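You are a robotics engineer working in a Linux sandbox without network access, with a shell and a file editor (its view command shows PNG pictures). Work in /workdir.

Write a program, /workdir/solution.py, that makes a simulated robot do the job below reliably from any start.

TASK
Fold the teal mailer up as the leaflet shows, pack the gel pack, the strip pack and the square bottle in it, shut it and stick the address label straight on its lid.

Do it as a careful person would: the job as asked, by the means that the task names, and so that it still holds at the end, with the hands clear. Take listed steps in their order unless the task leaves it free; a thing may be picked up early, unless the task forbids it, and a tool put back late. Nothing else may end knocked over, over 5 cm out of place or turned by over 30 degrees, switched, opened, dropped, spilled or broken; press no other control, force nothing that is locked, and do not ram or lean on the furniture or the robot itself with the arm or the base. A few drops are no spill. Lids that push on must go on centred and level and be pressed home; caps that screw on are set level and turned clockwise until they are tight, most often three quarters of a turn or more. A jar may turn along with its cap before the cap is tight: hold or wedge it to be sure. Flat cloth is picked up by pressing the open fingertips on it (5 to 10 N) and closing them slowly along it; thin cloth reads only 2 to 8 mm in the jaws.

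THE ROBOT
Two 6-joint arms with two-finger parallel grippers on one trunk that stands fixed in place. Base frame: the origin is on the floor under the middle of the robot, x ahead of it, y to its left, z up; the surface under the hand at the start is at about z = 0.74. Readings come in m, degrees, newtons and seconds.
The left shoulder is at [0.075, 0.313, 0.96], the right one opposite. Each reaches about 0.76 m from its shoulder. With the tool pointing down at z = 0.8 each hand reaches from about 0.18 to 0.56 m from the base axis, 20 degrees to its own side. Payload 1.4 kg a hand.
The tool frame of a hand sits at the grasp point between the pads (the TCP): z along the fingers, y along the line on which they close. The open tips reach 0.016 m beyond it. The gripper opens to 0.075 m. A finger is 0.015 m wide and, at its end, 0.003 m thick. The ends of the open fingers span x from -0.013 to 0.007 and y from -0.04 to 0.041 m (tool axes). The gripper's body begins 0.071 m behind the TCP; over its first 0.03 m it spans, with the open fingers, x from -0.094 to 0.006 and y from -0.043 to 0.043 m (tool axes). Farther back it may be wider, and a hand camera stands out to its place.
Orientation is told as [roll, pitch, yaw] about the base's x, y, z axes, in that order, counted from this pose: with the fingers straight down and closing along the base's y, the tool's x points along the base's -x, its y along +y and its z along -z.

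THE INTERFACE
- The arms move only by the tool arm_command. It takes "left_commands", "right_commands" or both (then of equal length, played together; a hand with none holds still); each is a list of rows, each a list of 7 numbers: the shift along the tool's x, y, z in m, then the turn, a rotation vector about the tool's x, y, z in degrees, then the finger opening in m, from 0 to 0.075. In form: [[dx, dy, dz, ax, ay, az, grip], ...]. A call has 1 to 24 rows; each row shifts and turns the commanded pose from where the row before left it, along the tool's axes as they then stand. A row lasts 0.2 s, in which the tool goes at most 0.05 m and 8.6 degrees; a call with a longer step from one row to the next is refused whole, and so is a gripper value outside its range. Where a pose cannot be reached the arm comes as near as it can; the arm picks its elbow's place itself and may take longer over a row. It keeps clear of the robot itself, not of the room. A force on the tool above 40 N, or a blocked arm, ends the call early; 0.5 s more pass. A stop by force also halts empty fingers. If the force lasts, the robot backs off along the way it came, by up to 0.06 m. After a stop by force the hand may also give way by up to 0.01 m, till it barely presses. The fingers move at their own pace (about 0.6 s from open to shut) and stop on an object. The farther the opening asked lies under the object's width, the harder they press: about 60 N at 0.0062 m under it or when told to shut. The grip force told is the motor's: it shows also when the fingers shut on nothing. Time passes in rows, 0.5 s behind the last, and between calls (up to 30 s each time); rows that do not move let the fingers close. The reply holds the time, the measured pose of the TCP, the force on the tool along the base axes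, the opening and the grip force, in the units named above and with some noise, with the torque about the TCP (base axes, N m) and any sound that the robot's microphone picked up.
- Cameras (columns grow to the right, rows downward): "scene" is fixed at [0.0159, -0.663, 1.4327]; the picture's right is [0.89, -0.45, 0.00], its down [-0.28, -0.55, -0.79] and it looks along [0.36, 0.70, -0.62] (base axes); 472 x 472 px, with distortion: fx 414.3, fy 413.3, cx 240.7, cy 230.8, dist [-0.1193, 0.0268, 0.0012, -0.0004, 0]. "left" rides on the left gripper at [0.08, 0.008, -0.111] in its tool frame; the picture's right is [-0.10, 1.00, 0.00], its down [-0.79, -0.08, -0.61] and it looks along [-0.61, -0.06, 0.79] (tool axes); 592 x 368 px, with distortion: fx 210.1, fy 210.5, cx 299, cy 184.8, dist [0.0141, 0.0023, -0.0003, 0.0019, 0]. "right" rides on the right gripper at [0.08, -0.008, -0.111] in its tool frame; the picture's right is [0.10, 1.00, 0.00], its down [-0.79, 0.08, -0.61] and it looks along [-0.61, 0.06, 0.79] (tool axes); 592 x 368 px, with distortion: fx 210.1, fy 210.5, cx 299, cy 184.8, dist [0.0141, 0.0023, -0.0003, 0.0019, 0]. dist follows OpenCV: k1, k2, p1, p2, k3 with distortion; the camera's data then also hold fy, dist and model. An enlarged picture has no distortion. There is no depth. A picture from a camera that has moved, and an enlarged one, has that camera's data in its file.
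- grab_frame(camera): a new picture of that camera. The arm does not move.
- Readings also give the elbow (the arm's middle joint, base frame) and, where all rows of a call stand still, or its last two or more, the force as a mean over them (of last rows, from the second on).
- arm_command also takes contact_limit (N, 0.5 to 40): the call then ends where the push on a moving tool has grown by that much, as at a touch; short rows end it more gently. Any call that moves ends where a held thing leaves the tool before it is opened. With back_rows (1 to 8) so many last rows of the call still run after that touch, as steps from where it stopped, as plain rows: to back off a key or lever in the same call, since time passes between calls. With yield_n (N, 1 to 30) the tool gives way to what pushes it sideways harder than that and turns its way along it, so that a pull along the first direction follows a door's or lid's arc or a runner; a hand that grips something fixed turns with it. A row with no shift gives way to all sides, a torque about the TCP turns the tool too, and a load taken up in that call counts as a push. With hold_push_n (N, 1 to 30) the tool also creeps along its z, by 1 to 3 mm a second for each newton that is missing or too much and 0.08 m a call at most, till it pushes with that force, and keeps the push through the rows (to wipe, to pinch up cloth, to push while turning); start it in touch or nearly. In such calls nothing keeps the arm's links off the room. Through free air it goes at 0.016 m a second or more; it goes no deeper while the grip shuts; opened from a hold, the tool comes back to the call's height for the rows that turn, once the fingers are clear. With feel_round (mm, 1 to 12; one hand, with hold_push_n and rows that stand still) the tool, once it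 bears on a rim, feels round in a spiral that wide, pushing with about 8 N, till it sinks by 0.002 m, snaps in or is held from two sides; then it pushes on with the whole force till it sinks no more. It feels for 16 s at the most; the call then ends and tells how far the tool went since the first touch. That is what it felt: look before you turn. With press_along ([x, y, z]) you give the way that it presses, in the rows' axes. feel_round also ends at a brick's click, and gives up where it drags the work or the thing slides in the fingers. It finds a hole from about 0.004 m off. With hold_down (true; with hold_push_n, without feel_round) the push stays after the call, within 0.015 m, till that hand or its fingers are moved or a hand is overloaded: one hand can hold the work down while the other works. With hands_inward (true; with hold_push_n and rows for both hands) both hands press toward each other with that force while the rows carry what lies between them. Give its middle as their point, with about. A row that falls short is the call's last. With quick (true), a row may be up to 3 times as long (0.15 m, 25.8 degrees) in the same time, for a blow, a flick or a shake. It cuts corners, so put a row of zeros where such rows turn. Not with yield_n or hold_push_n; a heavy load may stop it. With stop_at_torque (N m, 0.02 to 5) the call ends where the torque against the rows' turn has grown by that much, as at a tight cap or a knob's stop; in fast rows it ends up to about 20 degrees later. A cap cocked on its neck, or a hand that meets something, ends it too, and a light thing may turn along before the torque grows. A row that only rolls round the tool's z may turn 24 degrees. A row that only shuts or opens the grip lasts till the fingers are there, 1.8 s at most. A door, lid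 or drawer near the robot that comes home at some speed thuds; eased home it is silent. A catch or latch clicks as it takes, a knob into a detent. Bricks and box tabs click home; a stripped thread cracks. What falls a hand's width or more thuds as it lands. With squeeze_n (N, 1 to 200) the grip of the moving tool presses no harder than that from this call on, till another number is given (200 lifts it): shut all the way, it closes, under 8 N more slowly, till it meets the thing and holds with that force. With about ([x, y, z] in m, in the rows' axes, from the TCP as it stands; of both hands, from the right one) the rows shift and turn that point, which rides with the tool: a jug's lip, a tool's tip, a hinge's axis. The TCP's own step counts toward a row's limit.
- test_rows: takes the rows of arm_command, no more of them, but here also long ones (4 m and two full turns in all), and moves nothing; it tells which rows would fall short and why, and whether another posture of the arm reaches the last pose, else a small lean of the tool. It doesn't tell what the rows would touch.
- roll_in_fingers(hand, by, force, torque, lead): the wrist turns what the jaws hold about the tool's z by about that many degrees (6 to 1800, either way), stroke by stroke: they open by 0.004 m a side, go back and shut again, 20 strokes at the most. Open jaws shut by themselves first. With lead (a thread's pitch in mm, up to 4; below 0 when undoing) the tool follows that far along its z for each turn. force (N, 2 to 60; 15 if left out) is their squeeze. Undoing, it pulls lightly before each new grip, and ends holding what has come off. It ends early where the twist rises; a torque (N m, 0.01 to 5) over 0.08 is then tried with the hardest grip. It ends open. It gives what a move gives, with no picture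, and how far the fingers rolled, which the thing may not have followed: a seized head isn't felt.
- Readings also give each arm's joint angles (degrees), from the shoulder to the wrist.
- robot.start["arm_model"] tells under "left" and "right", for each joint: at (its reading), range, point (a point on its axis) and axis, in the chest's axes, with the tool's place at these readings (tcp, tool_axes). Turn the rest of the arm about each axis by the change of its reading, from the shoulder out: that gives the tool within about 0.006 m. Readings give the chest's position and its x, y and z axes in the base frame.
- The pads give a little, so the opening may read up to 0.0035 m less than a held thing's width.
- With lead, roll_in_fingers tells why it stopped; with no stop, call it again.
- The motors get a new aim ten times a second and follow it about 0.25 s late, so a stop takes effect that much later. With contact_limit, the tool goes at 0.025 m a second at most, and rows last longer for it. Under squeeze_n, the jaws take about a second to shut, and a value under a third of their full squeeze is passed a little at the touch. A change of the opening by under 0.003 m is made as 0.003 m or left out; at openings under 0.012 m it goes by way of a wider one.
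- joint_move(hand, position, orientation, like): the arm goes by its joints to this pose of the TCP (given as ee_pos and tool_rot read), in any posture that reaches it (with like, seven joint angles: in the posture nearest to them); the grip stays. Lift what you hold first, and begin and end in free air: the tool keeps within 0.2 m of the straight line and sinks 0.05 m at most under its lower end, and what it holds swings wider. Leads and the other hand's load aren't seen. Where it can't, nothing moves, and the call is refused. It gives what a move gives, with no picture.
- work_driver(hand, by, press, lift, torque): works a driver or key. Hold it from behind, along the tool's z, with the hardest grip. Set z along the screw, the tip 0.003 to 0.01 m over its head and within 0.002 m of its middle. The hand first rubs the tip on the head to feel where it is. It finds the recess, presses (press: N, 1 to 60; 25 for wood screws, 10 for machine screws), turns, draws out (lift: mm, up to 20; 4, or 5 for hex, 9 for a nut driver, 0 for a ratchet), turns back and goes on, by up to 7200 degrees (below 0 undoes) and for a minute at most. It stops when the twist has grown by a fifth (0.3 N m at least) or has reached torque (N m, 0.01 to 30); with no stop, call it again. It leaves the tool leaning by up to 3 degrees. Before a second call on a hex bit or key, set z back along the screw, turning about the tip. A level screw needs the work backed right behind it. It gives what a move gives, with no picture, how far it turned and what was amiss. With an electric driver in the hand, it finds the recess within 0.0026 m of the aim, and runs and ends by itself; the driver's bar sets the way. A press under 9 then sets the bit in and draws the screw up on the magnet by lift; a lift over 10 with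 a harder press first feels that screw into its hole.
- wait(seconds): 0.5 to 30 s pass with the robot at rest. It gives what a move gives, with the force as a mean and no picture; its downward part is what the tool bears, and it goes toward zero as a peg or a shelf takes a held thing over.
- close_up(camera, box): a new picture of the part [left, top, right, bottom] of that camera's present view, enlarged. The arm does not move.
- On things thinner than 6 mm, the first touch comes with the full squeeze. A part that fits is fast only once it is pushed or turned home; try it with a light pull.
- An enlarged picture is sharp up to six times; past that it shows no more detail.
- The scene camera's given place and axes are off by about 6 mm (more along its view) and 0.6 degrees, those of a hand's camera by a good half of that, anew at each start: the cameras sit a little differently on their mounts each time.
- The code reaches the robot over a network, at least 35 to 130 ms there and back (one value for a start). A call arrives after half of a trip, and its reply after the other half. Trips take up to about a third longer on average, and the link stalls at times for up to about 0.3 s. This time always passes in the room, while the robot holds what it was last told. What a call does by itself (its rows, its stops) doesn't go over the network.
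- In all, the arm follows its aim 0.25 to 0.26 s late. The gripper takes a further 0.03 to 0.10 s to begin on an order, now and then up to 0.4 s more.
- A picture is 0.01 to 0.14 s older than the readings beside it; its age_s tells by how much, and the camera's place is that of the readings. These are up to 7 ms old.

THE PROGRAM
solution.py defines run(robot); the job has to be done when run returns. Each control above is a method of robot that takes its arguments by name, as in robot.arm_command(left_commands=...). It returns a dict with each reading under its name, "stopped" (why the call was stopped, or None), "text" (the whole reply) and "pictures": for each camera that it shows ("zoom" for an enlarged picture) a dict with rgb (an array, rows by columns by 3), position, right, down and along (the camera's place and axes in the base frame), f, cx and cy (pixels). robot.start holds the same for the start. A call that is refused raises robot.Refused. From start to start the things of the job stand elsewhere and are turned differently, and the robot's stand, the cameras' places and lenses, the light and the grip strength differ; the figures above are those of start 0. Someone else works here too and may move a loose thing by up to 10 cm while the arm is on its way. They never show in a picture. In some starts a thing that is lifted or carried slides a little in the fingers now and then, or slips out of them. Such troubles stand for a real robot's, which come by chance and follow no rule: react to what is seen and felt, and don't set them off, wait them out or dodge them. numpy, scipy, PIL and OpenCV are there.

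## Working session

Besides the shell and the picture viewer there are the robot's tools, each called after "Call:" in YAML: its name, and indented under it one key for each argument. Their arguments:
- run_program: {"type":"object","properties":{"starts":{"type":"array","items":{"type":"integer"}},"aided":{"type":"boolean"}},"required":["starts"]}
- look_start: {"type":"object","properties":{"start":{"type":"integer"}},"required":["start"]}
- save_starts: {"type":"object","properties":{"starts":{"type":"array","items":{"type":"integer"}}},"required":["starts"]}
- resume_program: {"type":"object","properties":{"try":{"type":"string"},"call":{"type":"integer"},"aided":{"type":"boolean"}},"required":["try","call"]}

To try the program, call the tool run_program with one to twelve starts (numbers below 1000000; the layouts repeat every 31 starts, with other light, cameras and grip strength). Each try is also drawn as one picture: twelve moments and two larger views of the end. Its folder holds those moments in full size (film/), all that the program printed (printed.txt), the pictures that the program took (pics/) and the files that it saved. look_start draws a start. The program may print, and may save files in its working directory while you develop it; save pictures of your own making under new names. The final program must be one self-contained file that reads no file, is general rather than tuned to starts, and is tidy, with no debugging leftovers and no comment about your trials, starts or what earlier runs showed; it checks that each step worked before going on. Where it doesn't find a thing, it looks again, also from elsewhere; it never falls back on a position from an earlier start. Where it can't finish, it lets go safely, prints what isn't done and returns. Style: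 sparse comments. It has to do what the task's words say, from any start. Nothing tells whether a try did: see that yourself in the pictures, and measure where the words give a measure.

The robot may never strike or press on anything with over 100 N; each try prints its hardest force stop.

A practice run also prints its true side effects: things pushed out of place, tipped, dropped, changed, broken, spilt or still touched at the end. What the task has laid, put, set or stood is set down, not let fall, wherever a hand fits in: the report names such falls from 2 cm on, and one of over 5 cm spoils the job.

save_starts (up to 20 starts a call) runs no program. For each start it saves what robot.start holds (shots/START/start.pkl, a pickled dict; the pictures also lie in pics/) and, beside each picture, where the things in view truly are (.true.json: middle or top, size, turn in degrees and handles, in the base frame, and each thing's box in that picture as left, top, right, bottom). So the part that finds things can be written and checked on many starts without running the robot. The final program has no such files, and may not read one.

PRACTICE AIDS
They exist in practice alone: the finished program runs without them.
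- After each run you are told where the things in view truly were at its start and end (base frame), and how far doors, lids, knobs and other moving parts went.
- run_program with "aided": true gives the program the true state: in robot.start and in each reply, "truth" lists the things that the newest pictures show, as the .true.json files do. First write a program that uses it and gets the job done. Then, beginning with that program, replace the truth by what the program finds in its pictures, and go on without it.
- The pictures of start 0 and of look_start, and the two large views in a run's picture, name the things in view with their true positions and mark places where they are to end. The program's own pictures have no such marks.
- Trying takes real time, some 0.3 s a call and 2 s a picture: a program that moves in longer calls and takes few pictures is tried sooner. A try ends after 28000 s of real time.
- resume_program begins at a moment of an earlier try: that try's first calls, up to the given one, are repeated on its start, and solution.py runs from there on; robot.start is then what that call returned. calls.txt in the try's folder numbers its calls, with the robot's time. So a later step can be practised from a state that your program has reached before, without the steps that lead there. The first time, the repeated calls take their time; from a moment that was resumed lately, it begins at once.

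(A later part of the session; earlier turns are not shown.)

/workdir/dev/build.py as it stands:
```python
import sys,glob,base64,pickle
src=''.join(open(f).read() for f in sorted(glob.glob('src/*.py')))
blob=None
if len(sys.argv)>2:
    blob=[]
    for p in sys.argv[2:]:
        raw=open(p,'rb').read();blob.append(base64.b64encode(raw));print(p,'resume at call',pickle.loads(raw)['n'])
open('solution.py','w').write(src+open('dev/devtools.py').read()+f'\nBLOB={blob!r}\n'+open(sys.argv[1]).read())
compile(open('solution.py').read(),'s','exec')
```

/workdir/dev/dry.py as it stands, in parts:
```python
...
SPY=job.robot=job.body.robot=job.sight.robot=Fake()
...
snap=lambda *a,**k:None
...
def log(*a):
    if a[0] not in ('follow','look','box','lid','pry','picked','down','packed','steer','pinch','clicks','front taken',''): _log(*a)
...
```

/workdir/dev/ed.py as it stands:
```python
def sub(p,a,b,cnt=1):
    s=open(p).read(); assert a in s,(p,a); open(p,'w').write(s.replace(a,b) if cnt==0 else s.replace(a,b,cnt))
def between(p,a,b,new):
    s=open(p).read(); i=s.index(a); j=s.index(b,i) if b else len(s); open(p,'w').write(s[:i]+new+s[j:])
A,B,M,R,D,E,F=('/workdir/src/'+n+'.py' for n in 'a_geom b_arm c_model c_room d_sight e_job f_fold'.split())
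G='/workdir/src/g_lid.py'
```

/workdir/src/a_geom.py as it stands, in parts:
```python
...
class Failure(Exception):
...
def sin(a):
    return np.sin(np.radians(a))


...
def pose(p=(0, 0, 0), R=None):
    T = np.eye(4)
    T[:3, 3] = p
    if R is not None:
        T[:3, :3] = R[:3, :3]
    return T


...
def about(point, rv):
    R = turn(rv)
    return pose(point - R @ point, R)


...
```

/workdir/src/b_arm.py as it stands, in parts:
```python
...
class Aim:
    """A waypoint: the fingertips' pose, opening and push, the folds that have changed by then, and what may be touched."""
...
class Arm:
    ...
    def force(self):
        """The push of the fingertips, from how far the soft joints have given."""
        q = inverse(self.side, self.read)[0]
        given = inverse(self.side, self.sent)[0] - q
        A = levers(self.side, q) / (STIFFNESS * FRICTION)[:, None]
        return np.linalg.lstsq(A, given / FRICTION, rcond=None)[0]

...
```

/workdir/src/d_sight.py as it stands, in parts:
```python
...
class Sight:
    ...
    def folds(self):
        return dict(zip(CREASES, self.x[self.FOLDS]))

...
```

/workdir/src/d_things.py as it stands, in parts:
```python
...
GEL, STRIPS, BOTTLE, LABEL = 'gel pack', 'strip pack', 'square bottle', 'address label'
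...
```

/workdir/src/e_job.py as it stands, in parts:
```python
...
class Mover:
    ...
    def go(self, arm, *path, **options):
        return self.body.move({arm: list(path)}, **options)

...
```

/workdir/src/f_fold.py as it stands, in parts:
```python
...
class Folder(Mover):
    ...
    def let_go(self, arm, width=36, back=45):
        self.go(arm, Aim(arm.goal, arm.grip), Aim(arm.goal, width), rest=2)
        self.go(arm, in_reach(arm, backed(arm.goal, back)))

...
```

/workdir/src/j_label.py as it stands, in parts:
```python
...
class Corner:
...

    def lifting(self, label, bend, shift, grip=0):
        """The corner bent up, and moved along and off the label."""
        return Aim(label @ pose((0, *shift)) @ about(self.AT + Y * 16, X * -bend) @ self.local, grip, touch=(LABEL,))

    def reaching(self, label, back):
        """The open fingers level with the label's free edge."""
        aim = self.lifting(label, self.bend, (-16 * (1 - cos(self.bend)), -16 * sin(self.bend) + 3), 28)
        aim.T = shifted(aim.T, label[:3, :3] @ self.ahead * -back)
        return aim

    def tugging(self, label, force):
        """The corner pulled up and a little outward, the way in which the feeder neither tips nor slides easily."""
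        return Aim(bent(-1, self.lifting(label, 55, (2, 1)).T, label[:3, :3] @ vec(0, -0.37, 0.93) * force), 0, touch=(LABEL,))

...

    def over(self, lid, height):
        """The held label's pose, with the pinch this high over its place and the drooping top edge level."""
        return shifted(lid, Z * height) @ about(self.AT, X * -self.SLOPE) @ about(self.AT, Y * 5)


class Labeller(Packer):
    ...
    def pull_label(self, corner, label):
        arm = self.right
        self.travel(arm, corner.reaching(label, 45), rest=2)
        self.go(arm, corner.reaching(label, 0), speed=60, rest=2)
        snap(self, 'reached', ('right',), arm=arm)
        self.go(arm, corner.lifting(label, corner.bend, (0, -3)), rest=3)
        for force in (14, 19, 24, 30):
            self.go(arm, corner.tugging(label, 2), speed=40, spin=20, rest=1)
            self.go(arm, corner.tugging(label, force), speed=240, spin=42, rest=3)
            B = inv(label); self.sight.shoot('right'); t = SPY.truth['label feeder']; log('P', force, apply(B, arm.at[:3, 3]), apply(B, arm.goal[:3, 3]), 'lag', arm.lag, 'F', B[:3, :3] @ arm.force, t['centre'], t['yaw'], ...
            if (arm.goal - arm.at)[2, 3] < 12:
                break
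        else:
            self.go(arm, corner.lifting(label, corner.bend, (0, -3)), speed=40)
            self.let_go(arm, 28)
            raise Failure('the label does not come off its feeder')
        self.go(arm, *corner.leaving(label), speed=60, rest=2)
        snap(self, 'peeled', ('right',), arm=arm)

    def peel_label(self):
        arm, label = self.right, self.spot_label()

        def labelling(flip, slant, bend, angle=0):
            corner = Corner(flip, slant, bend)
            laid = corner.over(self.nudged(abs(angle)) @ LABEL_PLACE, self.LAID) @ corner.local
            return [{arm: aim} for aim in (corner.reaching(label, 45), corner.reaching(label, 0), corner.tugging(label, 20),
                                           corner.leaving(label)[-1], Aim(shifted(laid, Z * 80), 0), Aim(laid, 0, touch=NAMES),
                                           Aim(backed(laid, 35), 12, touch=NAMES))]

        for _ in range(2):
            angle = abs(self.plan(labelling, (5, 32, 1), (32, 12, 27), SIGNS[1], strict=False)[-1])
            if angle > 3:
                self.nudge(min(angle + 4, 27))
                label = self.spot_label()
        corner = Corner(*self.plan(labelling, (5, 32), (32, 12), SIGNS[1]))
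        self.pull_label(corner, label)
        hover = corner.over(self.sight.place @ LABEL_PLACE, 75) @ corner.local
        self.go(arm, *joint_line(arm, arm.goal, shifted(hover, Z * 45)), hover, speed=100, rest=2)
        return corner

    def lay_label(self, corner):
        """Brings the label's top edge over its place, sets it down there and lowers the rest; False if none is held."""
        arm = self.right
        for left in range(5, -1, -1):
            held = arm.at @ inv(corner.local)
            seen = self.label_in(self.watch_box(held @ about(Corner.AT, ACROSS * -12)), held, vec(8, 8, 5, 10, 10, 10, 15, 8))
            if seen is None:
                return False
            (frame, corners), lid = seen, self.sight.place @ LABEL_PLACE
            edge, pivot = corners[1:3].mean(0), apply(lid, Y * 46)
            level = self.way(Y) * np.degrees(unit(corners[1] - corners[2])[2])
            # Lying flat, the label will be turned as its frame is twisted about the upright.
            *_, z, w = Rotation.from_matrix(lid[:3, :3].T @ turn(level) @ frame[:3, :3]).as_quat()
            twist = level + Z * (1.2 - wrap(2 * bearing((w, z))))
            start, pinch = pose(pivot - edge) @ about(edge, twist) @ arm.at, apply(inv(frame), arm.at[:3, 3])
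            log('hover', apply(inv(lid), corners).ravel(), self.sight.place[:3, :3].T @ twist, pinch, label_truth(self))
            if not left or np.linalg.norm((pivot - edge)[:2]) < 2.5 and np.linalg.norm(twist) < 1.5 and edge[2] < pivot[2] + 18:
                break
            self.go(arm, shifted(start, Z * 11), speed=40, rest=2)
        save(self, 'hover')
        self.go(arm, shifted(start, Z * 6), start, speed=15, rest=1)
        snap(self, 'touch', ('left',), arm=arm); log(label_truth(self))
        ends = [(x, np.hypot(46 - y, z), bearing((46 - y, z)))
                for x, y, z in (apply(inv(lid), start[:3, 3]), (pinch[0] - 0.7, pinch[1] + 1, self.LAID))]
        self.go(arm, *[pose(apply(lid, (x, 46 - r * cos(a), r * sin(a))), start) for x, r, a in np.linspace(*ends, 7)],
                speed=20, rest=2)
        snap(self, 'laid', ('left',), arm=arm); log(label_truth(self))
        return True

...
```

```bash
cd /workdir; python3 - <<'EOF'
exec(open('dev/ed.py').read())
J='/workdir/src/j_label.py'
sub(J,'''    def lifting(self, label, bend, shift, grip=0):
        """The corner bent up, and moved along and off the label."""
        return Aim(label @ pose((0, *shift)) @ about(self.AT + Y * 16, X * -bend) @ self.local, grip, touch=(LABEL,))
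''','''    def lifting(self, label, bend, shift, twist=0, pull=0, grip=0):
        """The corner bent up, twisted in its own plane, and moved along and off the label."""
        T = label @ pose((0, *shift)) @ about(self.AT + Y * 16, X * -bend) @ about(self.AT, Z * -twist) @ self.local
        return Aim(T, grip, Z * pull, touch=(LABEL,))
''')
sub(J,"-16 * sin(self.bend) + 3), 28)","-16 * sin(self.bend) + 3), grip=28)")
between(J,"    def tugging(self","    def over(self",'''    def prising(self, label, twist, pull):
        """The twist makes the glue let go from the side edge on, under a pull too light to tip the feeder."""
        return [self.lifting(label, 55, shift, twist * turned, pull * pulled) for shift, turned, pulled in (
            ((0, 0), 0.4, 0.75), ((2, 4), 1, 1), ((6, 14), 1, 0.5), ((10, 25), 0.7, 0), ((18, 38), 0.3, 0))]

    def leaving(self, label):
        return [self.lifting(label, bend, shift) for bend, shift in ((55, (25, 50)), (48, (30, 85)), (40, (25, 120)))]

''')
between(J,"        self.go(arm, corner.lifting(label, corner.bend, (0, -3)), rest=3)","    def peel_label(self",'''        for twist, pull in ((15, 4), (20, 6), (20, 9)):
            self.go(arm, corner.lifting(label, corner.bend, (0, -3)), speed=40, rest=3)
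            self.go(arm, *corner.prising(label, twist, pull), speed=25, spin=20, rest=2)
            log('prised', twist, arm.force, arm.lag, SPY.truth.get('label feeder'))
            if arm.force[2] < 6.5:
                self.go(arm, *corner.leaving(label), speed=35, rest=2)
                snap(self, 'peeled', ('right',), arm=arm)
                return
        self.go(arm, corner.lifting(label, corner.bend, (0, -3)), speed=40)
        self.let_go(arm, 28)
        raise Failure('the label does not come off its feeder')

''')
sub(J,'''corner.reaching(label, 0), corner.tugging(label, 20),
                                           corner.leaving(label)[-1], Aim''','''corner.reaching(label, 0), corner.prising(label, 15, 4)[1],
                                           corner.leaving(label)[-1], Aim''')
sub(J,"Z * (1.2 - wrap","Z * (1.8 - wrap")
EOF
sed -n '/def pull_label/,/def lay_label/p' src/j_label.py; cat dev/dryall.sh; cat exp/e60.py; (time dev/dryall.sh exp/e60.py 2) 2>&1 | tail -45 | cut -c1-200
```

```text
    def pull_label(self, corner, label):
        arm = self.right
        self.travel(arm, corner.reaching(label, 45), rest=2)
        self.go(arm, corner.reaching(label, 0), speed=60, rest=2)
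        snap(self, 'reached', ('right',), arm=arm)
        for twist, pull in ((15, 4), (20, 6), (20, 9)):
            self.go(arm, corner.lifting(label, corner.bend, (0, -3)), speed=40, rest=3)
            self.go(arm, *corner.prising(label, twist, pull), speed=25, spin=20, rest=2)
            log('prised', twist, arm.force, arm.lag, SPY.truth.get('label feeder'))
            if arm.force[2] < 6.5:
                self.go(arm, *corner.leaving(label), speed=35, rest=2)
                snap(self, 'peeled', ('right',), arm=arm)
                return
        self.go(arm, corner.lifting(label, corner.bend, (0, -3)), speed=40)
        self.let_go(arm, 28)
        raise Failure('the label does not come off its feeder')

    def peel_label(self):
        arm, label = self.right, self.spot_label()

        def labelling(flip, slant, bend, angle=0):
            corner = Corner(flip, slant, bend)
            laid = corner.over(self.nudged(abs(angle)) @ LABEL_PLACE, self.LAID) @ corner.local
            return [{arm: aim} for aim in (corner.reaching(label, 45), corner.reaching(label, 0), corner.prising(label, 15, 4)[1],
                                           corner.leaving(label)[-1], Aim(shifted(laid, Z * 80), 0), Aim(laid, 0, touch=NAMES),
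                                           Aim(backed(laid, 35), 12, touch=NAMES))]

        for _ in range(2):
            angle = abs(self.plan(labelling, (5, 32, 1), (32, 12, 27), SIGNS[1], strict=False)[-1])
            if angle > 3:
                self.nudge(min(angle + 4, 27))
                label = self.spot_label()
        corner = Corner(*self.plan(labelling, (5, 32), (32, 12), SIGNS[1]))
        self.pull_label(corner, label)
        hover = corner.over(self.sight.place @ LABEL_PLACE, 75) @ corner.local
        self.go(arm, *joint_line(arm, arm.goal, shifted(hover, Z * 45)), hover, speed=100, rest=2)
        return corner

    def lay_label(self, corner):
#!/bin/bash
# usage: dryall.sh exp threshold [layouts]
cd /workdir; e=$1; th=$2; shift; shift
export OMP_NUM_THREADS=1 OPENBLAS_NUM_THREADS=1
echo ${@:-$(seq 0 30)} | tr ' ' '\n' | xargs -P2 -I{} sh -c "python3 dev/dry.py $e {} > /tmp/dry_{}.txt 2>&1"
for k in ${@:-$(seq 0 30)}; do python3 - $k $th <<'P'
import sys,re
k,th=sys.argv[1],float(sys.argv[2]); L=open(f'/tmp/dry_{k}.txt').read().split('\n'); out=[]
for l in L:
    m=re.match(r'plan (\w+) \[(.*?)\] \[.*?\] ([\d.]+) ?(.*)',l)
    if m and float(m[3])>th: m[1]=="moving" and float(m[3])>20 or out.append(f"{m[1]}[{' '.join(m[2].replace('.','').split())}] {m[3]} {m[4]}")
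    elif l.startswith('route') and float(l.split()[2])>3*th: out.append(re.sub(' +',' ',l))
    elif re.match(r'\w*(Failure|Error|Stopped)',l): out.append('!! '+l)
print(k,'|'.join(out)[:600], '' if any('!!' in o for o in out) else L[-2][11:])
P
done
def experiment(job):
    job.work()
0 !! Failure: a side strip does not come up|!! Stopped: a side strip does not come up. Not done: fold the side walls, pack, fold the lid in, see that it is shut, stick the label straight. 
1 !! Failure: a side strip does not come up|!! Stopped: a side strip does not come up. Not done: fold the side walls, pack, fold the lid in, see that it is shut, stick the label straight. 
2 !! Failure: a side strip does not come up|!! Stopped: a side strip does not come up. Not done: fold the side walls, pack, fold the lid in, see that it is shut, stick the label straight. 
3 !! Failure: a side strip does not come up|!! Stopped: a side strip does not come up. Not done: fold the side walls, pack, fold the lid in, see that it is shut, stick the label straight. 
4 !! Failure: a side strip does not come up|!! Stopped: a side strip does not come up. Not done: fold the side walls, pack, fold the lid in, see that it is shut, stick the label straight. 
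5 !! Failure: a side strip does not come up|!! Stopped: a side strip does not come up. Not done: fold the side walls, pack, fold the lid in, see that it is shut, stick the label straight. 
6 !! Failure: a side strip does not come up|!! Stopped: a side strip does not come up. Not done: fold the side walls, pack, fold the lid in, see that it is shut, stick the label straight. 
7 !! Failure: a side strip does not come up|!! Stopped: a side strip does not come up. Not done: fold the side walls, pack, fold the lid in, see that it is shut, stick the label straight. 
8 bringing[-1 1 -1 62 2 361 -13 -46] 2.94 0l.trunk=-12|!! Failure: a side strip does not come up|!! Stopped: a side strip does not come up. Not done: fold the side walls, pack, fold the lid in, see th
9 !! Failure: a side strip does not come up|!! Stopped: a side strip does not come up. Not done: fold the side walls, pack, fold the lid in, see that it is shut, stick the label straight. 
10 !! Failure: a side strip does not come up|!! Stopped: a side strip does not come up. Not done: fold the side walls, pack, fold the lid in, see that it is shut, stick the label straight. 
11 !! Failure: a side strip does not come up|!! Stopped: a side strip does not come up. Not done: fold the side walls, pack, fold the lid in, see that it is shut, stick the label straight. 
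12 moving[0 180 29] 15.8 1l.reach[-12.  86.  14.  80.  29.  88.]=-9 2l.reach[-12.  81.  14.  84.  29.  88.]=-13|!! Failure: a side strip does not come up|!! Stopped: a side strip does not come up. Not
13 !! Failure: a side strip does not come up|!! Stopped: a side strip does not come up. Not done: fold the side walls, pack, fold the lid in, see that it is shut, stick the label straight. 
14 !! Failure: a side strip does not come up|!! Stopped: a side strip does not come up. Not done: fold the side walls, pack, fold the lid in, see that it is shut, stick the label straight. 
15 !! Failure: a side strip does not come up|!! Stopped: a side strip does not come up. Not done: fold the side walls, pack, fold the lid in, see that it is shut, stick the label straight. 
16 !! Failure: a side strip does not come up|!! Stopped: a side strip does not come up. Not done: fold the side walls, pack, fold the lid in, see that it is shut, stick the label straight. 
17 !! Failure: a side strip does not come up|!! Stopped: a side strip does not come up. Not done: fold the side walls, pack, fold the lid in, see that it is shut, stick the label straight. 
18 !! Failure: a side strip does not come up|!! Stopped: a side strip does not come up. Not done: fold the side walls, pack, fold the lid in, see that it is shut, stick the label straight. 
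19 !! Failure: a side strip does not come up|!! Stopped: a side strip does not come up. Not done: fold the side walls, pack, fold the lid in, see that it is shut, stick the label straight. 
20 !! Failure: a side strip does not come up|!! Stopped: a side strip does not come up. Not done: fold the side walls, pack, fold the lid in, see that it is shut, stick the label straight. 
21 !! Failure: a side strip does not come up|!! Stopped: a side strip does not come up. Not done: fold the side walls, pack, fold the lid in, see that it is shut, stick the label straight. 
22 !! Failure: a side strip does not come up|!! Stopped: a side strip does not come up. Not done: fold the side walls, pack, fold the lid in, see that it is shut, stick the label straight. 
23 moving[3 0 27] 5.54 2l.reach[-1. 81. 14. 84. 27. 88.]=-8|!! Failure: a side strip does not come up|!! Stopped: a side strip does not come up. Not done: fold the side walls, pack, fold the lid in, s
24 !! Failure: a side strip does not come up|!! Stopped: a side strip does not come up. Not done: fold the side walls, pack, fold the lid in, see that it is shut, stick the label straight. 
25 !! Failure: a side strip does not come up|!! Stopped: a side strip does not come up. Not done: fold the side walls, pack, fold the lid in, see that it is shut, stick the label straight. 
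26 !! Failure: a side strip does not come up|!! Stopped: a side strip does not come up. Not done: fold the side walls, pack, fold the lid in, see that it is shut, stick the label straight. 
27 !! Failure: a side strip does not come up|!! Stopped: a side strip does not come up. Not done: fold the side walls, pack, fold the lid in, see that it is shut, stick the label straight. 
28 !! Failure: a side strip does not come up|!! Stopped: a side strip does not come up. Not done: fold the side walls, pack, fold the lid in, see that it is shut, stick the label straight. 
29 !! Failure: a side strip does not come up|!! Stopped: a side strip does not come up. Not done: fold the side walls, pack, fold the lid in, see that it is shut, stick the label straight. 
30 moving[0 180 42] 4.29 2l.reach[  5.  83.  14.  69. -40. -69.]=-6|!! Failure: a side strip does not come up|!! Stopped: a side strip does not come up. Not done: fold the side walls, pack, fold the l

real	6m31.203s
user	12m6.064s
sys	0m4.777s
```

```bash
cd /workdir; cat dev/dry.py; cat src/f_fold.py
```

```text
"""dry.py exp/eN.py state.pkl : runs an experiment with a perfect fake robot"""
import sys,time,traceback
exec(open('/workdir/dev/lib.py').read())
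job=offline(sys.argv[2]) if sys.argv[2].endswith("pkl") else layout(int(sys.argv[2])) if sys.argv[2].isdigit() else blank(*eval(sys.argv[2]))
class Fake:
    start=job.robot.start; Refused=RuntimeError; t=0; truth={}; n=0; last=start
    def arm_command(self,**k): Fake.t+=.6+.2*len(k.get('left_commands') or k.get('right_commands')); return dict(stopped=None,text='')
    def wait(self,seconds): Fake.t+=seconds
    def joint_move(self,**k): return dict(stopped=None,text='')
    def grab_frame(self,camera): return self.start
    def close_up(self,camera,box): return dict(pictures=dict(zoom=self.start['pictures'][camera]))
SPY=job.robot=job.body.robot=job.sight.robot=Fake()
WIDTH=[4]
Packer.spot=lambda s,n:True
Packer.holds=lambda s,n:True
Packer.slid_in_hand=lambda s,n,f:0
Labeller.box_in=lambda s,shot:(s.sight.place,1)
_la=[85]
Labeller.lid_angle=lambda s,shots:_la.pop(0) if _la else 95
Labeller.label_in=lambda s,shots,T,spread:(T,apply(T,drooping(LABEL_CORNERS,12*(spread[6]>2),0)))
_find=Mover.find
Mover.find=lambda s,n,shots,near=None:True
def _sort(s,shot): shot.kinds={'white':shot.card>2}; shot.masked=shot.card*0
Finder.sort_pixels=_sort
_pry=Folder.pry_front
def _p(s,*a):
    WIDTH[0]=70; _pry(s,*a); WIDTH[0]=4
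Folder.pry_front=_p
def _note(self,r):
    self.clicks+=1
    for a in (self.left,self.right): a.read=a.wanted; a.width=a.grip if a.grip>8 else WIDTH[0]
    return r
Body.note=_note
Sight.fit=lambda self,*a,**k:1
Shot.overlap=lambda self,place,folds:-abs(folds["front"]-52)
_move=Body.move
def _mv(self,paths,*aa,**k):
    if '-v' in sys.argv:
        n=max(map(len,paths.values()))
        sc=[{a:(lambda m:m if isinstance(m,Aim) else Aim(m))(p[min(i,len(p)-1)]) for a,p in paths.items()} for i in range(n)]
        for s in sc:
            for a,m in s.items():
                if m.grip is None: s[a]=Aim(m.T,a.grip,m.push,m.folds)
        print('   move',sys._getframe(1).f_back.f_lineno,[a.name for a in paths],job.room(sc).min(0).round())
    return _move(self,paths,*aa,**k)
Body.move=_mv
exec('def why'+open('/workdir/dev/devtools.py').read().split('def why')[1].split('#END')[0])
exec('def nm'+open('/workdir/dev/devtools.py').read().split('def nm')[1].split('\n')[0])
START=0;tf=lambda n:0;Mover.survey=lambda s:None
snap=lambda *a,**k:None
label_truth=keep_shots=off=err=truth_line=state=wrench=ang=lambda *a,**k:''
def true_things(job,edge): job.edge=edge
tab=lambda *a:None;in_box=lambda:''
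def save(job,tag):
    d={k:('Pinch',v.name,v.flip,v.along,v.radius,v.slant) if isinstance(v,Pinch) else v for k,v in vars(job).items() if k not in ('robot','body','left','right','sight','cards','finder')}
    pickle.dump(dict(n=0,job=d,left=vars(job.left),right=vars(job.right),x=job.sight.x,P=job.sight.P,mount=job.sight.mount),open(f'/tmp/dry_{tag}.pkl','wb'))
_log=log
def log(*a):
    if a[0] not in ('follow','look','box','lid','pry','picked','down','packed','steer','pinch','clicks','front taken',''): _log(*a)
exec(open(sys.argv[1]).read())
t0=time.time()
try: experiment(job)
finally: print('robot time',round(Fake.t),'cpu',round(time.time()-t0,1))
# ---------------------------------------------------------------- folding

def family(name):
    """A panel and all that hangs on it."""
    return [name] + [n for child in CREASES if PANELS[child][0] == name for n in family(child)]


def side_parts(s):
    return family(('outer', s)) + [('front ear', s), ('back ear', s)]


class Pinch:
    """Where the fingertips hold a panel: this far along its crease and from it, slanting toward the crease's end."""

    def __init__(self, name, flip, along, radius, slant):
        _, at, out, _ = PANELS[name]
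        side = abs(np.cross(out, Z))
        z = -out * cos(slant) - side * sin(slant)
        self.name, self.flip, self.along, self.radius, self.slant = name, flip, along, radius, slant
        double = name[0] == 'outer'
        self.local = pose(at + side * along + out * radius + double * 3.3 * Z, np.c_[np.cross(flip * Z, z), flip * Z, z])
        self.touch = side_parts(name[1]) if double else family(name)

    def aim(self, place, folds, grip=0, press=0, back=0):
        T = backed(place @ frames(folds)[self.name] @ self.local, back)
        return Aim(T, grip, -Z * press, {**folds, 'place': place}, () if grip else self.touch)

    def seen(self, sight, T):
        """The pinch that a hand at T really has."""
        parent, at, out, _ = PANELS[self.name]
        side = abs(np.cross(out, Z))
        T = inv(sight.place @ frames(sight.folds)[parent]) @ T
        p = T[:3, 3] - at
        return Pinch(self.name, self.flip, p @ side, np.hypot(p @ out, p[2]), -np.degrees(np.arcsin(T[:3, 2] @ side)))


def tipped(place, angle):
    """The mailer tipped up about its front crease."""
    return place @ about(vec(0, -54, 0), X * angle)


class Folder(Mover):
    EAR_STANCES = {-1: (28, 0, 160, 0, 150), 1: (38, 0, 180, 0, 145)}
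    # The inner fingertip's x and z, the hand's roll and opening, and the folds of the outer wall and the rest.
    ROLL = np.array([(234, 12, 38, 0, 0, 0), (194, 11, 42, 0, 11, 12), (188, 30, 42, 0, 20, 16), (164, 50, 36, 0, 35, 25),
                     (130, 70, 32, 42, 58, 25), (98, 81, 29, 68, 88, 20), (73, 78, 26, 66, 90, 60),
                     (52, 68, 20, 62, 90, 85), (54, 48, 12, 55, 90, 110), (62, 30, 4, 44, 90, 135),
                     (70, 19, 0, 35, 90, 150), (87, 38, 0, 16, 90, 178)], float)
    ROLL_AGAIN = np.vstack([ROLL[:4], [(130, 84, 38, 75, 50, 115), (95, 84, 38, 75, 60, 115), (66, 82, 38, 62, 80, 115),
                                       (57, 76, 34, 53, 90, 115), (57, 50, 16, 46, 90, 120)], ROLL[9:]])
    grip, misfit = None, np.eye(4)

    def arm_at(self, s):
        return self.right if s > 0 else self.left

    def covering(self, shots):
        """The place, roughly, at which the mailer best covers the teal in the pictures."""
        place, folds = self.sight.place, self.sight.folds
        offset = climb(lambda d: sum(shot.overlap(place @ flat(*d * (6, 6, 3), 0), folds) for shot in shots), 3, (4, 2, 1))
        return place @ flat(*offset * (6, 6, 3), 0)

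    def look(self, *arms, moved=0):
        """Fits the mailer to new pictures; searches for it where it doesn't lie as expected."""
        sight, best = self.sight, (-1,)
        if moved:
            sight.expect_place(sight.place, moved)
        before = sight.x.copy(), sight.P.copy()
        for _ in range(3):
            shots = [sight.zoom('scene', np.vstack(list(self.card({}).values())), 8 + moved / 2)]
            shots += [sight.shoot(arm.name) for arm in arms]
            share = sight.fit(shots, [r for r in (30, 24, 18) if r < 2 * moved] + [14, 10, 6, 4, 3])
            best = max(best, (share, sight.x.copy(), sight.P.copy()), key=lambda fit: fit[0])
            place = self.covering(shots)
            change = inv(sight.place) @ place
            log('look', share, change[:2, 3], err(self))
            if np.linalg.norm([*change[:2, 3], 2 * bearing(change[:, 0])]) < (17.9 if share > 0.4 else 5):
                break
            sight.keep(*before)
            sight.expect_place(place, 12)
            moved = max(moved, 12)
        sight.keep(*best[1:])
        return best[0]

    def let_go(self, arm, width=36, back=45):
        self.go(arm, Aim(arm.goal, arm.grip), Aim(arm.goal, width), rest=2)
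        self.go(arm, in_reach(arm, backed(arm.goal, back)))

    def follow(self, arm, aim_at, stops, effort, most):
        """Goes through the stops against a crease, each time with as much more effort as the last step lacked.

        The aims' pushes are those for each newton of effort along the way.
        """
        for stop in stops:
            aim = aim_at(stop)
            ahead = unit((aim.T - aim_at(stop - 1).T)[:3, 3])
            aim.push *= effort
            self.go(arm, aim, speed=90)
            lag = (arm.goal - arm.at)[:3, 3] @ ahead
            effort = float(np.clip(effort + 0.9 * arm.stiffness(ahead) * lag, 0.5, most))
            if stop == stops[-1]: log('follow', stop, lag, effort, state(self, arm))
        return effort

    def steer(self, arm, aim_at, stops, effort, most, sure=True):
        """Goes through the stops against a crease, with as much push as it takes to get to each.

        The aims' pushes give the way in which the effort is expected.
        """
        aside = np.zeros(3)
        for stop in stops:
            for attempt in range(7):
                aim = aim_at(stop)
                ahead = unit(aim.push)
                aim.push = ahead * effort + aside
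                self.go(arm, aim, speed=70)
                lag = (aim_at(stop).T - arm.at)[:3, 3]
                more, behind = 0.8 * arm.push_for(lag), lag @ ahead
                effort = float(np.clip(effort + more @ ahead + 0.3 * attempt * (behind > 3), 0, most))
                aside += more - ahead * (more @ ahead)
                aside *= min(1, most / 2 / (np.linalg.norm(aside) + 1e-9))
                if behind < 3.5 and np.linalg.norm(lag - behind * ahead) < 4:
                    break
            log('steer', stop, attempt, self.sight.place[:3, :3].T @ lag, effort, self.sight.place[:3, :3].T @ aside)
            if behind > 7 and sure:
                raise Failure('a crease does not give')
            aside /= 2
        return effort

    def pry_pose(self, flip, x, pitch, roll, shift=0, rise=0):
        """Open fingers, one tip at the front wall's edge and one on the floor; a roll below 0 lifts the second."""
        R = turn(X * -roll) @ turn(Y * pitch) @ turn(Z * 90 * (1 - flip)) @ DOWN
        across = turn(X * -roll) @ Y * 37.5
        edge = vec(x, shift - 111.3, rise)
        return self.sight.place @ pose(edge + (across if roll < -2.3 else vec(0, 75, 3) - across), R)

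    def pry_front(self, clear=245):
        """Catches the front wall's edge with one fingertip and levers it up about the other, which holds the floor down."""
        def prying(side, flip, half, x, pitch, roll):
            return [{self.arm_at(side): Aim(self.pry_pose(flip, half * x, pitch, *where), 75, -Z * press, touch=family('front'))}
                    for where, press in (((-8, -10, 35), 0), ((0,), 20), ((roll,), 20))]

        side, flip, half, x, pitch, most = self.plan(prying, (45, 0, 28), (22, 22, 8), SIGNS[3])
        arm = self.arm_at(side)

        def at(*where):
            return self.pry_pose(flip, half * x, pitch, *where)

        def pressing(roll, grip, drive=6, press=25, share=1.0):
            T = about(apply(level, Y * flip * 37.5), self.way(-X) * (roll + 2.3)) @ level
            return Aim(T, grip, self.way((0, drive, -press)), twist=np.cross(T[:3, 1] * flip * 39, -Z * press * share))

        self.travel(arm, Aim(at(-8, -10, 35), 75), rest=1)
        self.look(arm, moved=6)
        self.go(arm, at(-8, -10, 10), Aim(at(-8, -10), 75, -Z * 2), Aim(at(-8, 7), 75, self.way((0, 1, -2))), speed=30, rest=1)
        cramped = clear - apply(self.sight.place, Y * -111)[0]
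        if cramped > 15:
            self.go(arm, Aim(at(-8, cramped + 10), 75, self.way((0, 1, -2))), at(-8, cramped, 40), speed=40)
            self.sight.expect_place(self.sight.place @ pose(Y * (cramped + 8)), 1)
            return self.look(arm, moved=16)
        shift = (arm.at - at(-8))[:3, 3] @ self.way(Y)
        self.go(arm, Aim(at(-2.3, shift), 75, self.way((0, 1.5, -16))), speed=30, rest=2)
        level, reached = arm.at, 0
        self.go(arm, pressing(-2.3, 75, share=0.9), rest=1)
        self.go(arm, pressing(-2.3, 0, share=0.9), rest=3, squeeze_n=11)
        for roll, press in ((3, 25), (8, 24), (14, 22), (20, 22), (most, 22)):
            if self.go(arm, pressing(roll, 0, press=press), spin=20, again=0)['stopped'] or arm.width < 50:
                break
            reached = roll
        log('pry', reached, arm.width)
        self.go(arm, Aim(pressing(reached, 0).T, 75, -Z * 12), rest=3, squeeze_n=200)
        self.go(arm, pressing(reached, 0).T, at(0, -5, 45))
        front = self.sight.folds['front']
        self.sight.expect('front', max(front, 0.5 * (front + 1.2 * reached - 8)), 5)
        self.sight.expect_place(self.sight.place @ pose(Y * max(0, shift)), 1)
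        self.look(arm, moved=8)

    def front_aims(self, flip, along, slant):
        """Steep open fingers come down before the raised front wall, move on till its edge touches them, and shut."""
        place, front = self.sight.place, self.sight.folds['front']
        steep = max(front, min(front + 35, 65))
        depth = min(27, (57.3 * sin(front) - 5 * cos(steep) - 6 * abs(sin(slant))) / sin(steep))
        pinch = Pinch('front', flip, along, 57.3 - depth, slant)
        shut = shifted(pinch.aim(place, {'front': steep}).T,
                       57.3 * self.way((0, cos(steep) - cos(front), sin(front) - sin(steep))))
        wide = shifted(shut, 17 * self.way((0, sin(steep), cos(steep))))
        before = shifted(wide, self.way(-Y) * 12)
        return pinch, steep, [Aim(T, grip, touch=family('front')) for T, grip in (
            (backed(before, 45), 38), (before, 38), (shifted(wide, self.way(Y) * 3), 38), (shut, 0))]

    def take_front(self, arm, *stance):
        pinch, steep, aims = self.front_aims(*stance)
        self.travel(arm, aims[0])
        self.go(arm, *aims[1:], speed=50, rest=3)
        self.go(arm, pinch.aim(self.sight.place, {'front': steep}, press=6), speed=50, rest=2)
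        log('front taken', steep, pinch.radius, arm.width)
        if not 1 < arm.width < 4.5:
            self.let_go(arm)
            return None
        return pinch, steep

    def carrying(self, pinch, there, angles, press, count):
        """Aims that slide the mailer to a place while the front wall's fold goes from one angle to another."""
        return [pinch.aim(blend(self.sight.place, there, t), {'front': np.interp(t, (0, 1), angles)}, press=press)
                for t in np.linspace(0, 1, count)]

    def cranking(self, flip, along, slant, *there):
        pinch = Pinch('front', flip, along, 33, slant)
        aims = [pinch.aim(flat(*there), {'front': front}, press=press) for front, press in ((60, 0), (100, 8), (156, 16))]
        aims[-1].T = shifted(aims[-1].T, Z * 12)
        return [{self.left: aim} for aim in aims]

    def bring_front(self, goal):
        """Takes the front wall with either hand, bends it up and slides the mailer toward this place."""
        def bringing(side, flip, half, along, slant, *there):
            pinch, steep, aims = self.front_aims(flip, half * along, slant)
            aims = aims[:3:2] + self.carrying(pinch, flat(*there), (steep, 90), 7, 4) + [pinch.aim(flat(*there), {'front': 62})]
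            return [{self.arm_at(side): aim} for aim in aims]

        side, flip, half, along, slant, *there = self.plan(bringing, (42, 0, *goal), (20, 25, 60, 120, 70), SIGNS[3], 4)
        arm, there = self.arm_at(side), flat(*there)
< truncated lines 283-398 >
...in.T, 60), 0))
        lying = self.grip.aim(place @ pose(Y * (8 if back < 45 else 0)), {'back': back, 'lid': 0})
        self.body.move({right: [Aim(shifted(pin.T, Z * 20), 0), Aim(pin.T, 0, -Z * 4), pin], left: [left.goal, lying]}, speed=80)
        effort = self.follow(left, folding, (max(back, 58),), 2, 9)
        self.sight.expect('back', max(back, 58) - 10, 8)
        self.sight.expect('lid', 10, 7)
        self.look(right, moved=12)
        place, self.grip = self.sight.place, self.grip.seen(self.sight, left.at)
        log('pinch', self.grip.along, self.grip.radius, self.grip.slant)
        effort = self.follow(left, folding, (76, 88, 95), effort, 9)
        self.follow(left, lambda angle: folding(angle, True), (95,), effort, 6)
        snap(self, 'held', ('scene',), arm=left)
        self.sight.expect('back', 92, 5)
        self.go(right, Aim(right.goal, 0), backed(right.goal, 70))
        self.park(right)
        most = max(angle for angle in range(110, 142, 2) if angle == 110 or left.room(folding(angle).T) > 2)
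        self.follow(left, lambda angle: folding(angle, True), [*np.linspace(107, most, 4), most], effort, 7)
        snap(self, 'over', ('scene',), arm=left)
        self.robot.wait(seconds=20)
        self.go(left, *[self.grip.aim(place, {'back': angle}, press=8) for angle in range(most - 10, 94, -10)],
                self.grip.aim(place, {'back': 90}, press=8), rest=1)
        self.sight.expect('back', 85, 7)
        self.sight.expect('lid', 4, 7)
        self.look(right, moved=12)
        self.grip = self.grip.seen(self.sight, left.at)
        log('pinch', self.grip.along, self.grip.radius, self.grip.slant)

    def fold_back(self):
        for _ in range(3):
            self.lift_to_lid()
            if self.grip:
                break
            self.park(self.left)
            self.park(self.right)
            self.look(self.left, self.right, moved=14)
        else:
            raise Failure('the lid cannot be taken')
        for back in (40, 80, 80):
            self.crank_back(back)
            if self.sight.folds['back'] > 80 and self.sight.folds['lid'] < 11:
                return
        if self.sight.folds['back'] < 70:
            raise Failure('the back wall does not stay up')

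    def holding(self, place, press=12, lift=0, back=90):
        """The hand that holds the lid or a finished side wall presses the mailer on the table."""
        folds = {'back': back, 'lid': 0} if self.grip.name == 'lid' else {self.grip.name: 90}
        aim = self.grip.aim(shifted(place @ self.misfit, Z * lift), folds)
        aim.push, aim.holds_on = -press * place[:3, :3] @ (0, cos(back), sin(back)), True
        return aim

    def ear_aim(self, place, s, t, angle, lean, yaw, toward, last_yaw, last_toward):
        wall, share = 'back' if t > 0 else 'front', np.clip(angle / 160, 0, 1)
        spoke, ahead = (vec(cos(a), -t * sin(a), 0) for a in (angle, angle + 90))
        leaning = about(vec(0, t * 54, HALF), X * t * (self.sight.folds[wall] - 90))
        p = vec(95, t * 54, 22) + (36 + max(0, -angle) / 4) * spoke - 7 * ahead
        p[1] = apply(leaning, p)[1]
        T = place @ sided(s, hand(p, yaw + share * (last_yaw - yaw), lean, toward + share * (last_toward - toward)))
        name = wall + ' ear', s
        return Aim(T, 0, place[:3, :3] @ (ahead * (s, 1, 1)), {name: max(-28, angle)}, (name, wall) if angle > -40 else ())

    def ear_scenes(self, place, s, t, *stance):
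        aims = [self.ear_aim(place, s, t, angle, *stance) for angle in (-52, 30, 100, 155)]
        return [{self.arm_at(s): aim} for aim in [Aim(backed(aims[0].T, 45), 0, folds=aims[0].folds)] + aims]

    def fold_ear(self, s, t):
        arm, place = self.arm_at(s), self.sight.place

        def sweeping(*stance):
            return self.ear_scenes(place, s, t, *stance)

        stance = self.plan(sweeping, self.EAR_STANCES[t], (14, 40, 40, 40, 40))
        scenes = sweeping(*stance)
        self.travel(arm, scenes[0][arm], Aim(scenes[1][arm].T, 0))
        effort = 1
        self.follow(arm, lambda angle: self.ear_aim(place, s, t, angle, *stance), (-10, 25, 60, 95, 125, 150, 150), effort, 5)
        self.robot.wait(seconds=5)
        back = [self.ear_aim(place, s, t, angle, *stance).T for angle in (125, 95, 65)]
        self.go(arm, *back, backed(back[-1], 50))
        self.sight.expect(('back ear' if t > 0 else 'front ear', s), 85, 10)
        keep_shots(self, 'ear', [self.sight.shoot(arm.name)]); log('ear', s, t, ang(('back ear' if t > 0 else 'front ear', s)))

    def right_front(self, s):
        """Pushes the front wall upright, so that its ear lies low enough for the side wall to close over it."""
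        arm, place = self.arm_at(s), self.sight.place

        def pushing(x, yaw, lean, toward):
            return [{arm: Aim(place @ sided(s, hand((x, y, z), yaw, lean, toward)), 0, self.way((0, push, 0)), touch=touch)}
                    for y, z, push, touch in ((-80, 85, 0, ()), (-80, 38, 0, ()), (-57, 38, 2, ('front', ('front ear', s))))]

        above, before, pushed = (scene[arm] for scene in self.plan_scenes(pushing, (70, 0, 15, 130), (20, 40, 15, 50)))
        self.travel(arm, above, before)
        self.go(arm, pushed, speed=60, rest=3)
        self.go(arm, before, above)
        self.sight.expect('front', 90, 4)

    def side_aim(self, place, s, stage, y, pitch, table=ROLL):
        x, z, roll, grip, outer, rest = (np.interp(stage, 10 * np.arange(len(table)), column) for column in table.T)
        R = turn(Y * roll) @ turn(X * pitch * min(1, stage / 40)) @ turn(Z * 90) @ DOWN
        T = place @ sided(s, pose(vec(x, y, z) + turn(Y * roll) @ X * grip / 2, R))
        push = vec(-s, 0, 0) if stage < 65 else vec(-s / 2, 0, -1) if stage < 75 else -Z
        return Aim(T, grip, place[:3, :3] @ push, {('outer', s): outer, ('top', s): rest / 2, ('inner', s): rest / 2},
                   side_parts(s))

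    def side_scenes(self, place, s, *stance):
        return [{self.arm_at(s): self.side_aim(place, s, stage, *stance)} for stage in (0, 40, 70, 110)]

    def raise_strip(self, s, stance):
        """One hand lifts the mailer and sets its side strip down on the other's fingers, which raise it."""
        arm, holder, by_lid = self.arm_at(s), self.arm_at(-s), self.grip.name == 'lid'

        def aim_at(stage):
            return self.side_aim(self.sight.place, s, stage, *stance)

        for lift in (55, 70, 85):
            place = self.sight.place
            self.travel(arm, Aim(shifted(aim_at(0).T, Z * 30), 0), aim_at(0).T)
            self.go(holder, self.holding(place @ about(X * -98 * s, Y * -6 * s * by_lid), 0, lift + 15 * by_lid), rest=1)
            self.go(arm, aim_at(10).T, speed=80)
            snap(self, 'lifted', (arm.name,), arm=arm)
            self.go(holder, self.holding(place, 0), self.holding(place))
            for name, angle in aim_at(10).folds.items():
                self.sight.expect(name, angle, 4)
            self.steady(holder)
            snap(self, 'under', (arm.name,), arm=arm)
            effort = self.follow(arm, aim_at, (20, 30, 40), 1.5, 8)
            shot = self.sight.shoot(arm.name)
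            lying, raised = (shot.overlap(self.sight.place, {**self.sight.folds, **aim_at(stage).folds}) for stage in (0, 40))
            log('strip', lying, raised, ang(('outer', s)))
            if raised > lying:
                return effort
            self.go(arm, aim_at(30).T, Aim(shifted(aim_at(0).T, Z * 40), 0))
            for name in aim_at(0).folds:
                self.sight.expect(name, 0, 2)
            self.steady(holder)
        raise Failure('a side strip does not come up')

    def roll_side(self, s):
        arm, place, table = self.arm_at(s), self.sight.place, self.ROLL

        def rolling(*stance):
            return self.side_scenes(place, s, *stance)

        def aim_at(stage):
            return self.side_aim(self.sight.place, s, stage, *stance, table)

        stance = self.plan(rolling, (0, 30), (12, 15))
        effort = self.raise_strip(s, stance)
        for _ in range(3):
            effort = self.steer(arm, aim_at, (50, 60, 70), effort, 10, sure=False)
            if arm.lag < 9:
                self.follow(arm, aim_at, (80, 90, 100), min(effort, 4), 4)
            snap(self, 'rolled', (arm.name,), arm=arm)
            if arm.lag < 12 and self.latch_side(arm, s, stance[1]):
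                return
            table, effort = self.ROLL_AGAIN, 2
            self.go(arm, Aim(arm.at, 50), Aim(shifted(arm.at, Z * (TABLE + 95 - arm.at[2, 3])), 50), squeeze_n=200)
            self.go(arm, Aim(shifted(aim_at(40).T, Z * 45), 75), Aim(aim_at(40).T, 75))
            for name in aim_at(40).folds:
                self.sight.expect(name, 50, 12)
            self.steady(self.arm_at(-s))
        raise Failure('a side wall does not click home')

    def straddling(self, s, pitch, grip, roll=0, press=0, z=13):
        """The fingers astride a side wall; rolled about its top, the inner tip pushes the inner wall outward."""
        upright = pose((99.8 - min(grip, 24) / 2, 0, z), turn(X * pitch) @ turn(Z * 90) @ DOWN)
        T = self.sight.place @ sided(s, about(vec(99.8, 0, 59.5), Y * -roll) @ upright)
        return Aim(T, grip, -Z * press, {('outer', s): 90, ('top', s): 82, ('inner', s): 98}, side_parts(s))

    def latch_side(self, arm, s, pitch):
        """Eases the inner wall's tabs over the floor, so slowly that they drop into their slots, and presses them home."""
        clicks = self.body.clicks
        self.go(arm, self.straddling(s, pitch, 35, z=15))
        self.go(arm, *[self.straddling(s, pitch, grip, press=-3) for grip in (31, 27, 23, 19, 14)], rest=2)
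        tab(self, arm, s, 'narrow')
        for roll, press in ((13, 3), (15, 5), (17, 3), (15, 8)):
            self.go(arm, self.straddling(s, pitch, 14, 7), spin=8)
            self.go(arm, self.straddling(s, pitch, 14, roll, press), spin=2.2, rest=2)
            tab(self, arm, s, f'roll{roll}')
            self.go(arm, self.straddling(s, pitch, 14, roll / 2, 7), self.straddling(s, pitch, 14), spin=4)
            tab(self, arm, s, 'back')
            if self.body.clicks > clicks:
                break
        self.go(arm, Aim(arm.at, 36), rest=1)
        x = abs(apply(inv(self.sight.place), arm.at[:3, 3])[0]) - 2
        top = self.sight.place @ sided(s, pose((x, 0, 62), turn(X * pitch) @ turn(Z * 90) @ DOWN))
        self.go(arm, Aim(shifted(top, Z * 20), 36), Aim(shifted(top, Z * 20), 0), rest=3)
        self.go(arm, shifted(top, Z * 5), top, speed=25)
        for push in (5, 10, 15):
            if arm.at[2, 3] > TABLE + 50:
                self.go(arm, Aim(top, 0, -Z * push), rest=2)
        self.go(arm, top, shifted(top, Z * 20))
        tab(self, arm, s, 'pressed')
        return self.body.clicks > clicks

    def take_side(self, s):
        arm, place = self.arm_at(s), self.sight.place

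        def taking(along, slant):
            pinch = Pinch(('outer', s), 1, along, 32, slant)
            return [{arm: pinch.aim(place, {('outer', s): 90}, 36, back=back)} for back in (45, 0)]

        along, slant = self.plan(taking, (-5, -25), (15, 20))
        self.travel(arm, *[scene[arm] for scene in taking(along, slant)])
        self.grip, self.misfit = Pinch(('outer', s), 1, along, 32, slant), np.eye(4)
        self.go(arm, self.holding(place, 0), self.holding(place, 0), rest=2)
        self.go(arm, self.holding(place))
        snap(self, 'taken', (arm.name,), arm=arm)

    def carry(self, holder, place, back=90, rounds=1):
        start = self.sight.place
        change = inv(start) @ place
        if np.linalg.norm(change[:2, 3]) > 8 or abs(bearing(change[:, 0])) > 3:
            self.go(holder, *[self.holding(blend(start, place, t), 0, 6) for t in np.linspace(0, 1, 6)], rest=1)
            self.go(holder, self.holding(place, 2), self.holding(place))
            self.sight.expect_place(place, 8)
        self.steady(holder, back, rounds)

    def steady(self, holder, back=90, rounds=5):
        """Looks how the held mailer stands, and takes the kink out of back wall and lid."""
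        by_lid, kink = self.grip.name == 'lid', 5
        for left in range(rounds, 0, -1):
            held = self.sight.place @ self.misfit
            self.go(holder, self.holding(self.sight.place, back=back), rest=1)
            self.sight.expect('back', back - np.clip(kink / 2, -3, 10) * by_lid, 7 if by_lid else 2)
            self.sight.expect('lid', 4, 7)
            self.look(self.other(holder), moved=7)
            self.misfit = inv(self.sight.place) @ held
            if not by_lid:
                return
            # The lid is not always in view; the hand that holds it tells its place too.
            felt = (inv(self.sight.place) @ holder.at - self.grip.aim(np.eye(4), {'back': back, 'lid': 0}).T)[1, 3]
            kink = 0.7 * felt + 0.3 * 58 * (cos(self.sight.folds['back']) - cos(back))
            log('kink', felt, kink, ang('back'))
            self.sight.expect('back', back - kink, 3)
            if -4 < kink < 2.5 or left == 1:
                return
            self.misfit = self.misfit @ pose(-Y * np.clip(kink, -10, 15))

    def fold_side(self, s):
        arm, holder = self.arm_at(s), self.arm_at(-s)
        leaning = 80 if self.grip.name == 'lid' else 90

        def tucking(*there):
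            return [{**scene, holder: self.holding(flat(*there), back=leaning)} for t in (-1, 1)
                    for scene in self.ear_scenes(flat(*there), s, t, *self.EAR_STANCES[t])[1::3]]

        def rolling(pitch, *there):
            return [{**scene, holder: self.holding(flat(*there))} for scene in self.side_scenes(flat(*there), s, 0, pitch)[::3]]

        there = self.plan(tucking, (max(self.edge + 85, 360), -10 * s, -90 + 15 * s), (50, 140, 25))
        self.carry(holder, flat(*there), leaning, 3)
        self.fold_ear(s, -1)
        self.steady(holder, leaning, 3)
        self.fold_ear(s, 1)
        self.steady(holder, rounds=2)
        self.right_front(s)
        save(self, f'ears{s}')
        there = self.plan(rolling, (30, *there), (15, 60, 160, 25))[1:]
        if np.linalg.norm(there[:2] - self.sight.place[:2, 3]) > 25:
            self.park(arm)
        self.carry(holder, flat(*there), rounds=3)
        self.roll_side(s)
        for name in side_parts(s):
            self.sight.expect(name, 90, 1)
        self.sight.expect('front', 88, 2)

    def fold_sides(self):
        self.fold_side(1)
        self.take_side(1)
        self.let_go(self.left, 40, 85)
        self.park(self.left)
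        save(self, 'right')
        self.fold_side(-1)
        self.sight.expect('front', 90, 1)
        self.park(self.left)

    def set_tray(self, place):
        """The right hand, which holds a side wall, sets the mailer in a place and leaves it."""
        self.carry(self.right, place)
        self.let_go(self.right, 30, 50)
        self.park(self.right)
        self.look(self.left, self.right, moved=6)
```

```bash
cd /workdir; python3 - <<'EOF'
p='dev/dry.py'; s=open(p).read()
s=s.replace('Shot.overlap=lambda self,place,folds:-abs(folds["front"]-52)','Shot.overlap=lambda self,place,folds:-abs(folds["front"]-52)+(folds[("outer",1)]+folds[("outer",-1)])/1000')
open(p,'w').write(s)
EOF
(time dev/dryall.sh exp/e60.py 2) 2>&1 | tail -45 | cut -c1-260
```

```text
0 !! KeyError: ('outer', 1) 
1 !! KeyError: ('outer', 1) 
2 !! KeyError: ('outer', 1) 
3 !! KeyError: ('outer', 1) 
4 !! KeyError: ('outer', 1) 
5 !! KeyError: ('outer', 1) 
6 !! KeyError: ('outer', 1) 
7 !! KeyError: ('outer', 1) 
8 bringing[-1 1 -1 62 2 361 -13 -46] 2.94 0l.trunk=-12|!! KeyError: ('outer', 1) 
9 !! KeyError: ('outer', 1) 
10 !! KeyError: ('outer', 1) 
11 !! KeyError: ('outer', 1) 
12 moving[0 180 29] 15.8 1l.reach[-12.  86.  14.  80.  29.  88.]=-9 2l.reach[-12.  81.  14.  84.  29.  88.]=-13|!! KeyError: ('outer', 1) 
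13 !! KeyError: ('outer', 1) 
14 !! KeyError: ('outer', 1) 
15 !! KeyError: ('outer', 1) 
16 !! KeyError: ('outer', 1) 
17 !! KeyError: ('outer', 1) 
18 !! KeyError: ('outer', 1) 
19 !! KeyError: ('outer', 1) 
20 !! KeyError: ('outer', 1) 
21 !! KeyError: ('outer', 1) 
22 !! KeyError: ('outer', 1) 
23 moving[3 0 27] 5.54 2l.reach[-1. 81. 14. 84. 27. 88.]=-8|!! KeyError: ('outer', 1) 
24 !! KeyError: ('outer', 1) 
25 !! KeyError: ('outer', 1) 
26 !! KeyError: ('outer', 1) 
27 !! KeyError: ('outer', 1) 
28 !! KeyError: ('outer', 1) 
29 !! KeyError: ('outer', 1) 
30 moving[0 180 42] 4.29 2l.reach[  5.  83.  14.  69. -40. -69.]=-6|!! KeyError: ('outer', 1) 

real	5m11.524s
user	9m24.982s
sys	0m3.489s
```

```bash
cd /workdir; sed -i 's/(folds\[("outer",1)\]+folds\[("outer",-1)\])/(folds.get(("outer",1),0)+folds.get(("outer",-1),0))/' dev/dry.py; python3 dev/dry.py exp/e60.py 0 2>&1 | tail -3 | cut -c1-200 | tee /tmp/o.txt; grep -q "labelled" /tmp/o.txt && (dev/dryall.sh exp/e60.py 2 > /tmp/dryall.txt 2>&1 &) ; sleep 500; cut -c1-240 /tmp/dryall.txt
```

```text
done [0. 0. 0.] -0.0 95 
The mailer is folded, packed, shut and labelled.
robot time 818 cpu 20.4
```

```bash
cd /workdir; sleep 100; cut -c1-240 /tmp/dryall.txt
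```

```text
0  818 cpu 20.2
1  747 cpu 23.9
2  802 cpu 21.1
3  787 cpu 27.9
4  814 cpu 42.0
5  819 cpu 29.8
6  805 cpu 22.7
7  812 cpu 39.3
8 bringing[-1 1 -1 62 2 361 -13 -46] 2.94 0l.trunk=-12 869 cpu 64.7
9  789 cpu 19.7
10  795 cpu 20.5
11  790 cpu 20.1
12 moving[0 180 29] 15.8 1l.reach[-12.  86.  14.  80.  29.  88.]=-9 2l.reach[-12.  81.  14.  84.  29.  88.]=-13 831 cpu 60.3
13  801 cpu 20.5
14  801 cpu 35.0
15  815 cpu 32.6
16  818 cpu 32.7
17  816 cpu 45.1
18  827 cpu 32.2
19  787 cpu 18.7
20  813 cpu 39.5
21  812 cpu 41.6
22  792 cpu 18.5
23 moving[3 0 27] 5.54 2l.reach[-1. 81. 14. 84. 27. 88.]=-8 811 cpu 40.9
24  836 cpu 24.9
25  802 cpu 20.4
26  800 cpu 18.8
27  845 cpu 39.4
28  812 cpu 21.3
29  829 cpu 45.2
30 moving[0 180 42] 4.29 2l.reach[  5.  83.  14.  69. -40. -69.]=-6 785 cpu 72.2
```

```bash
cd /workdir; python3 dev/build.py exp/e60.py
```

```text
(no output)
```

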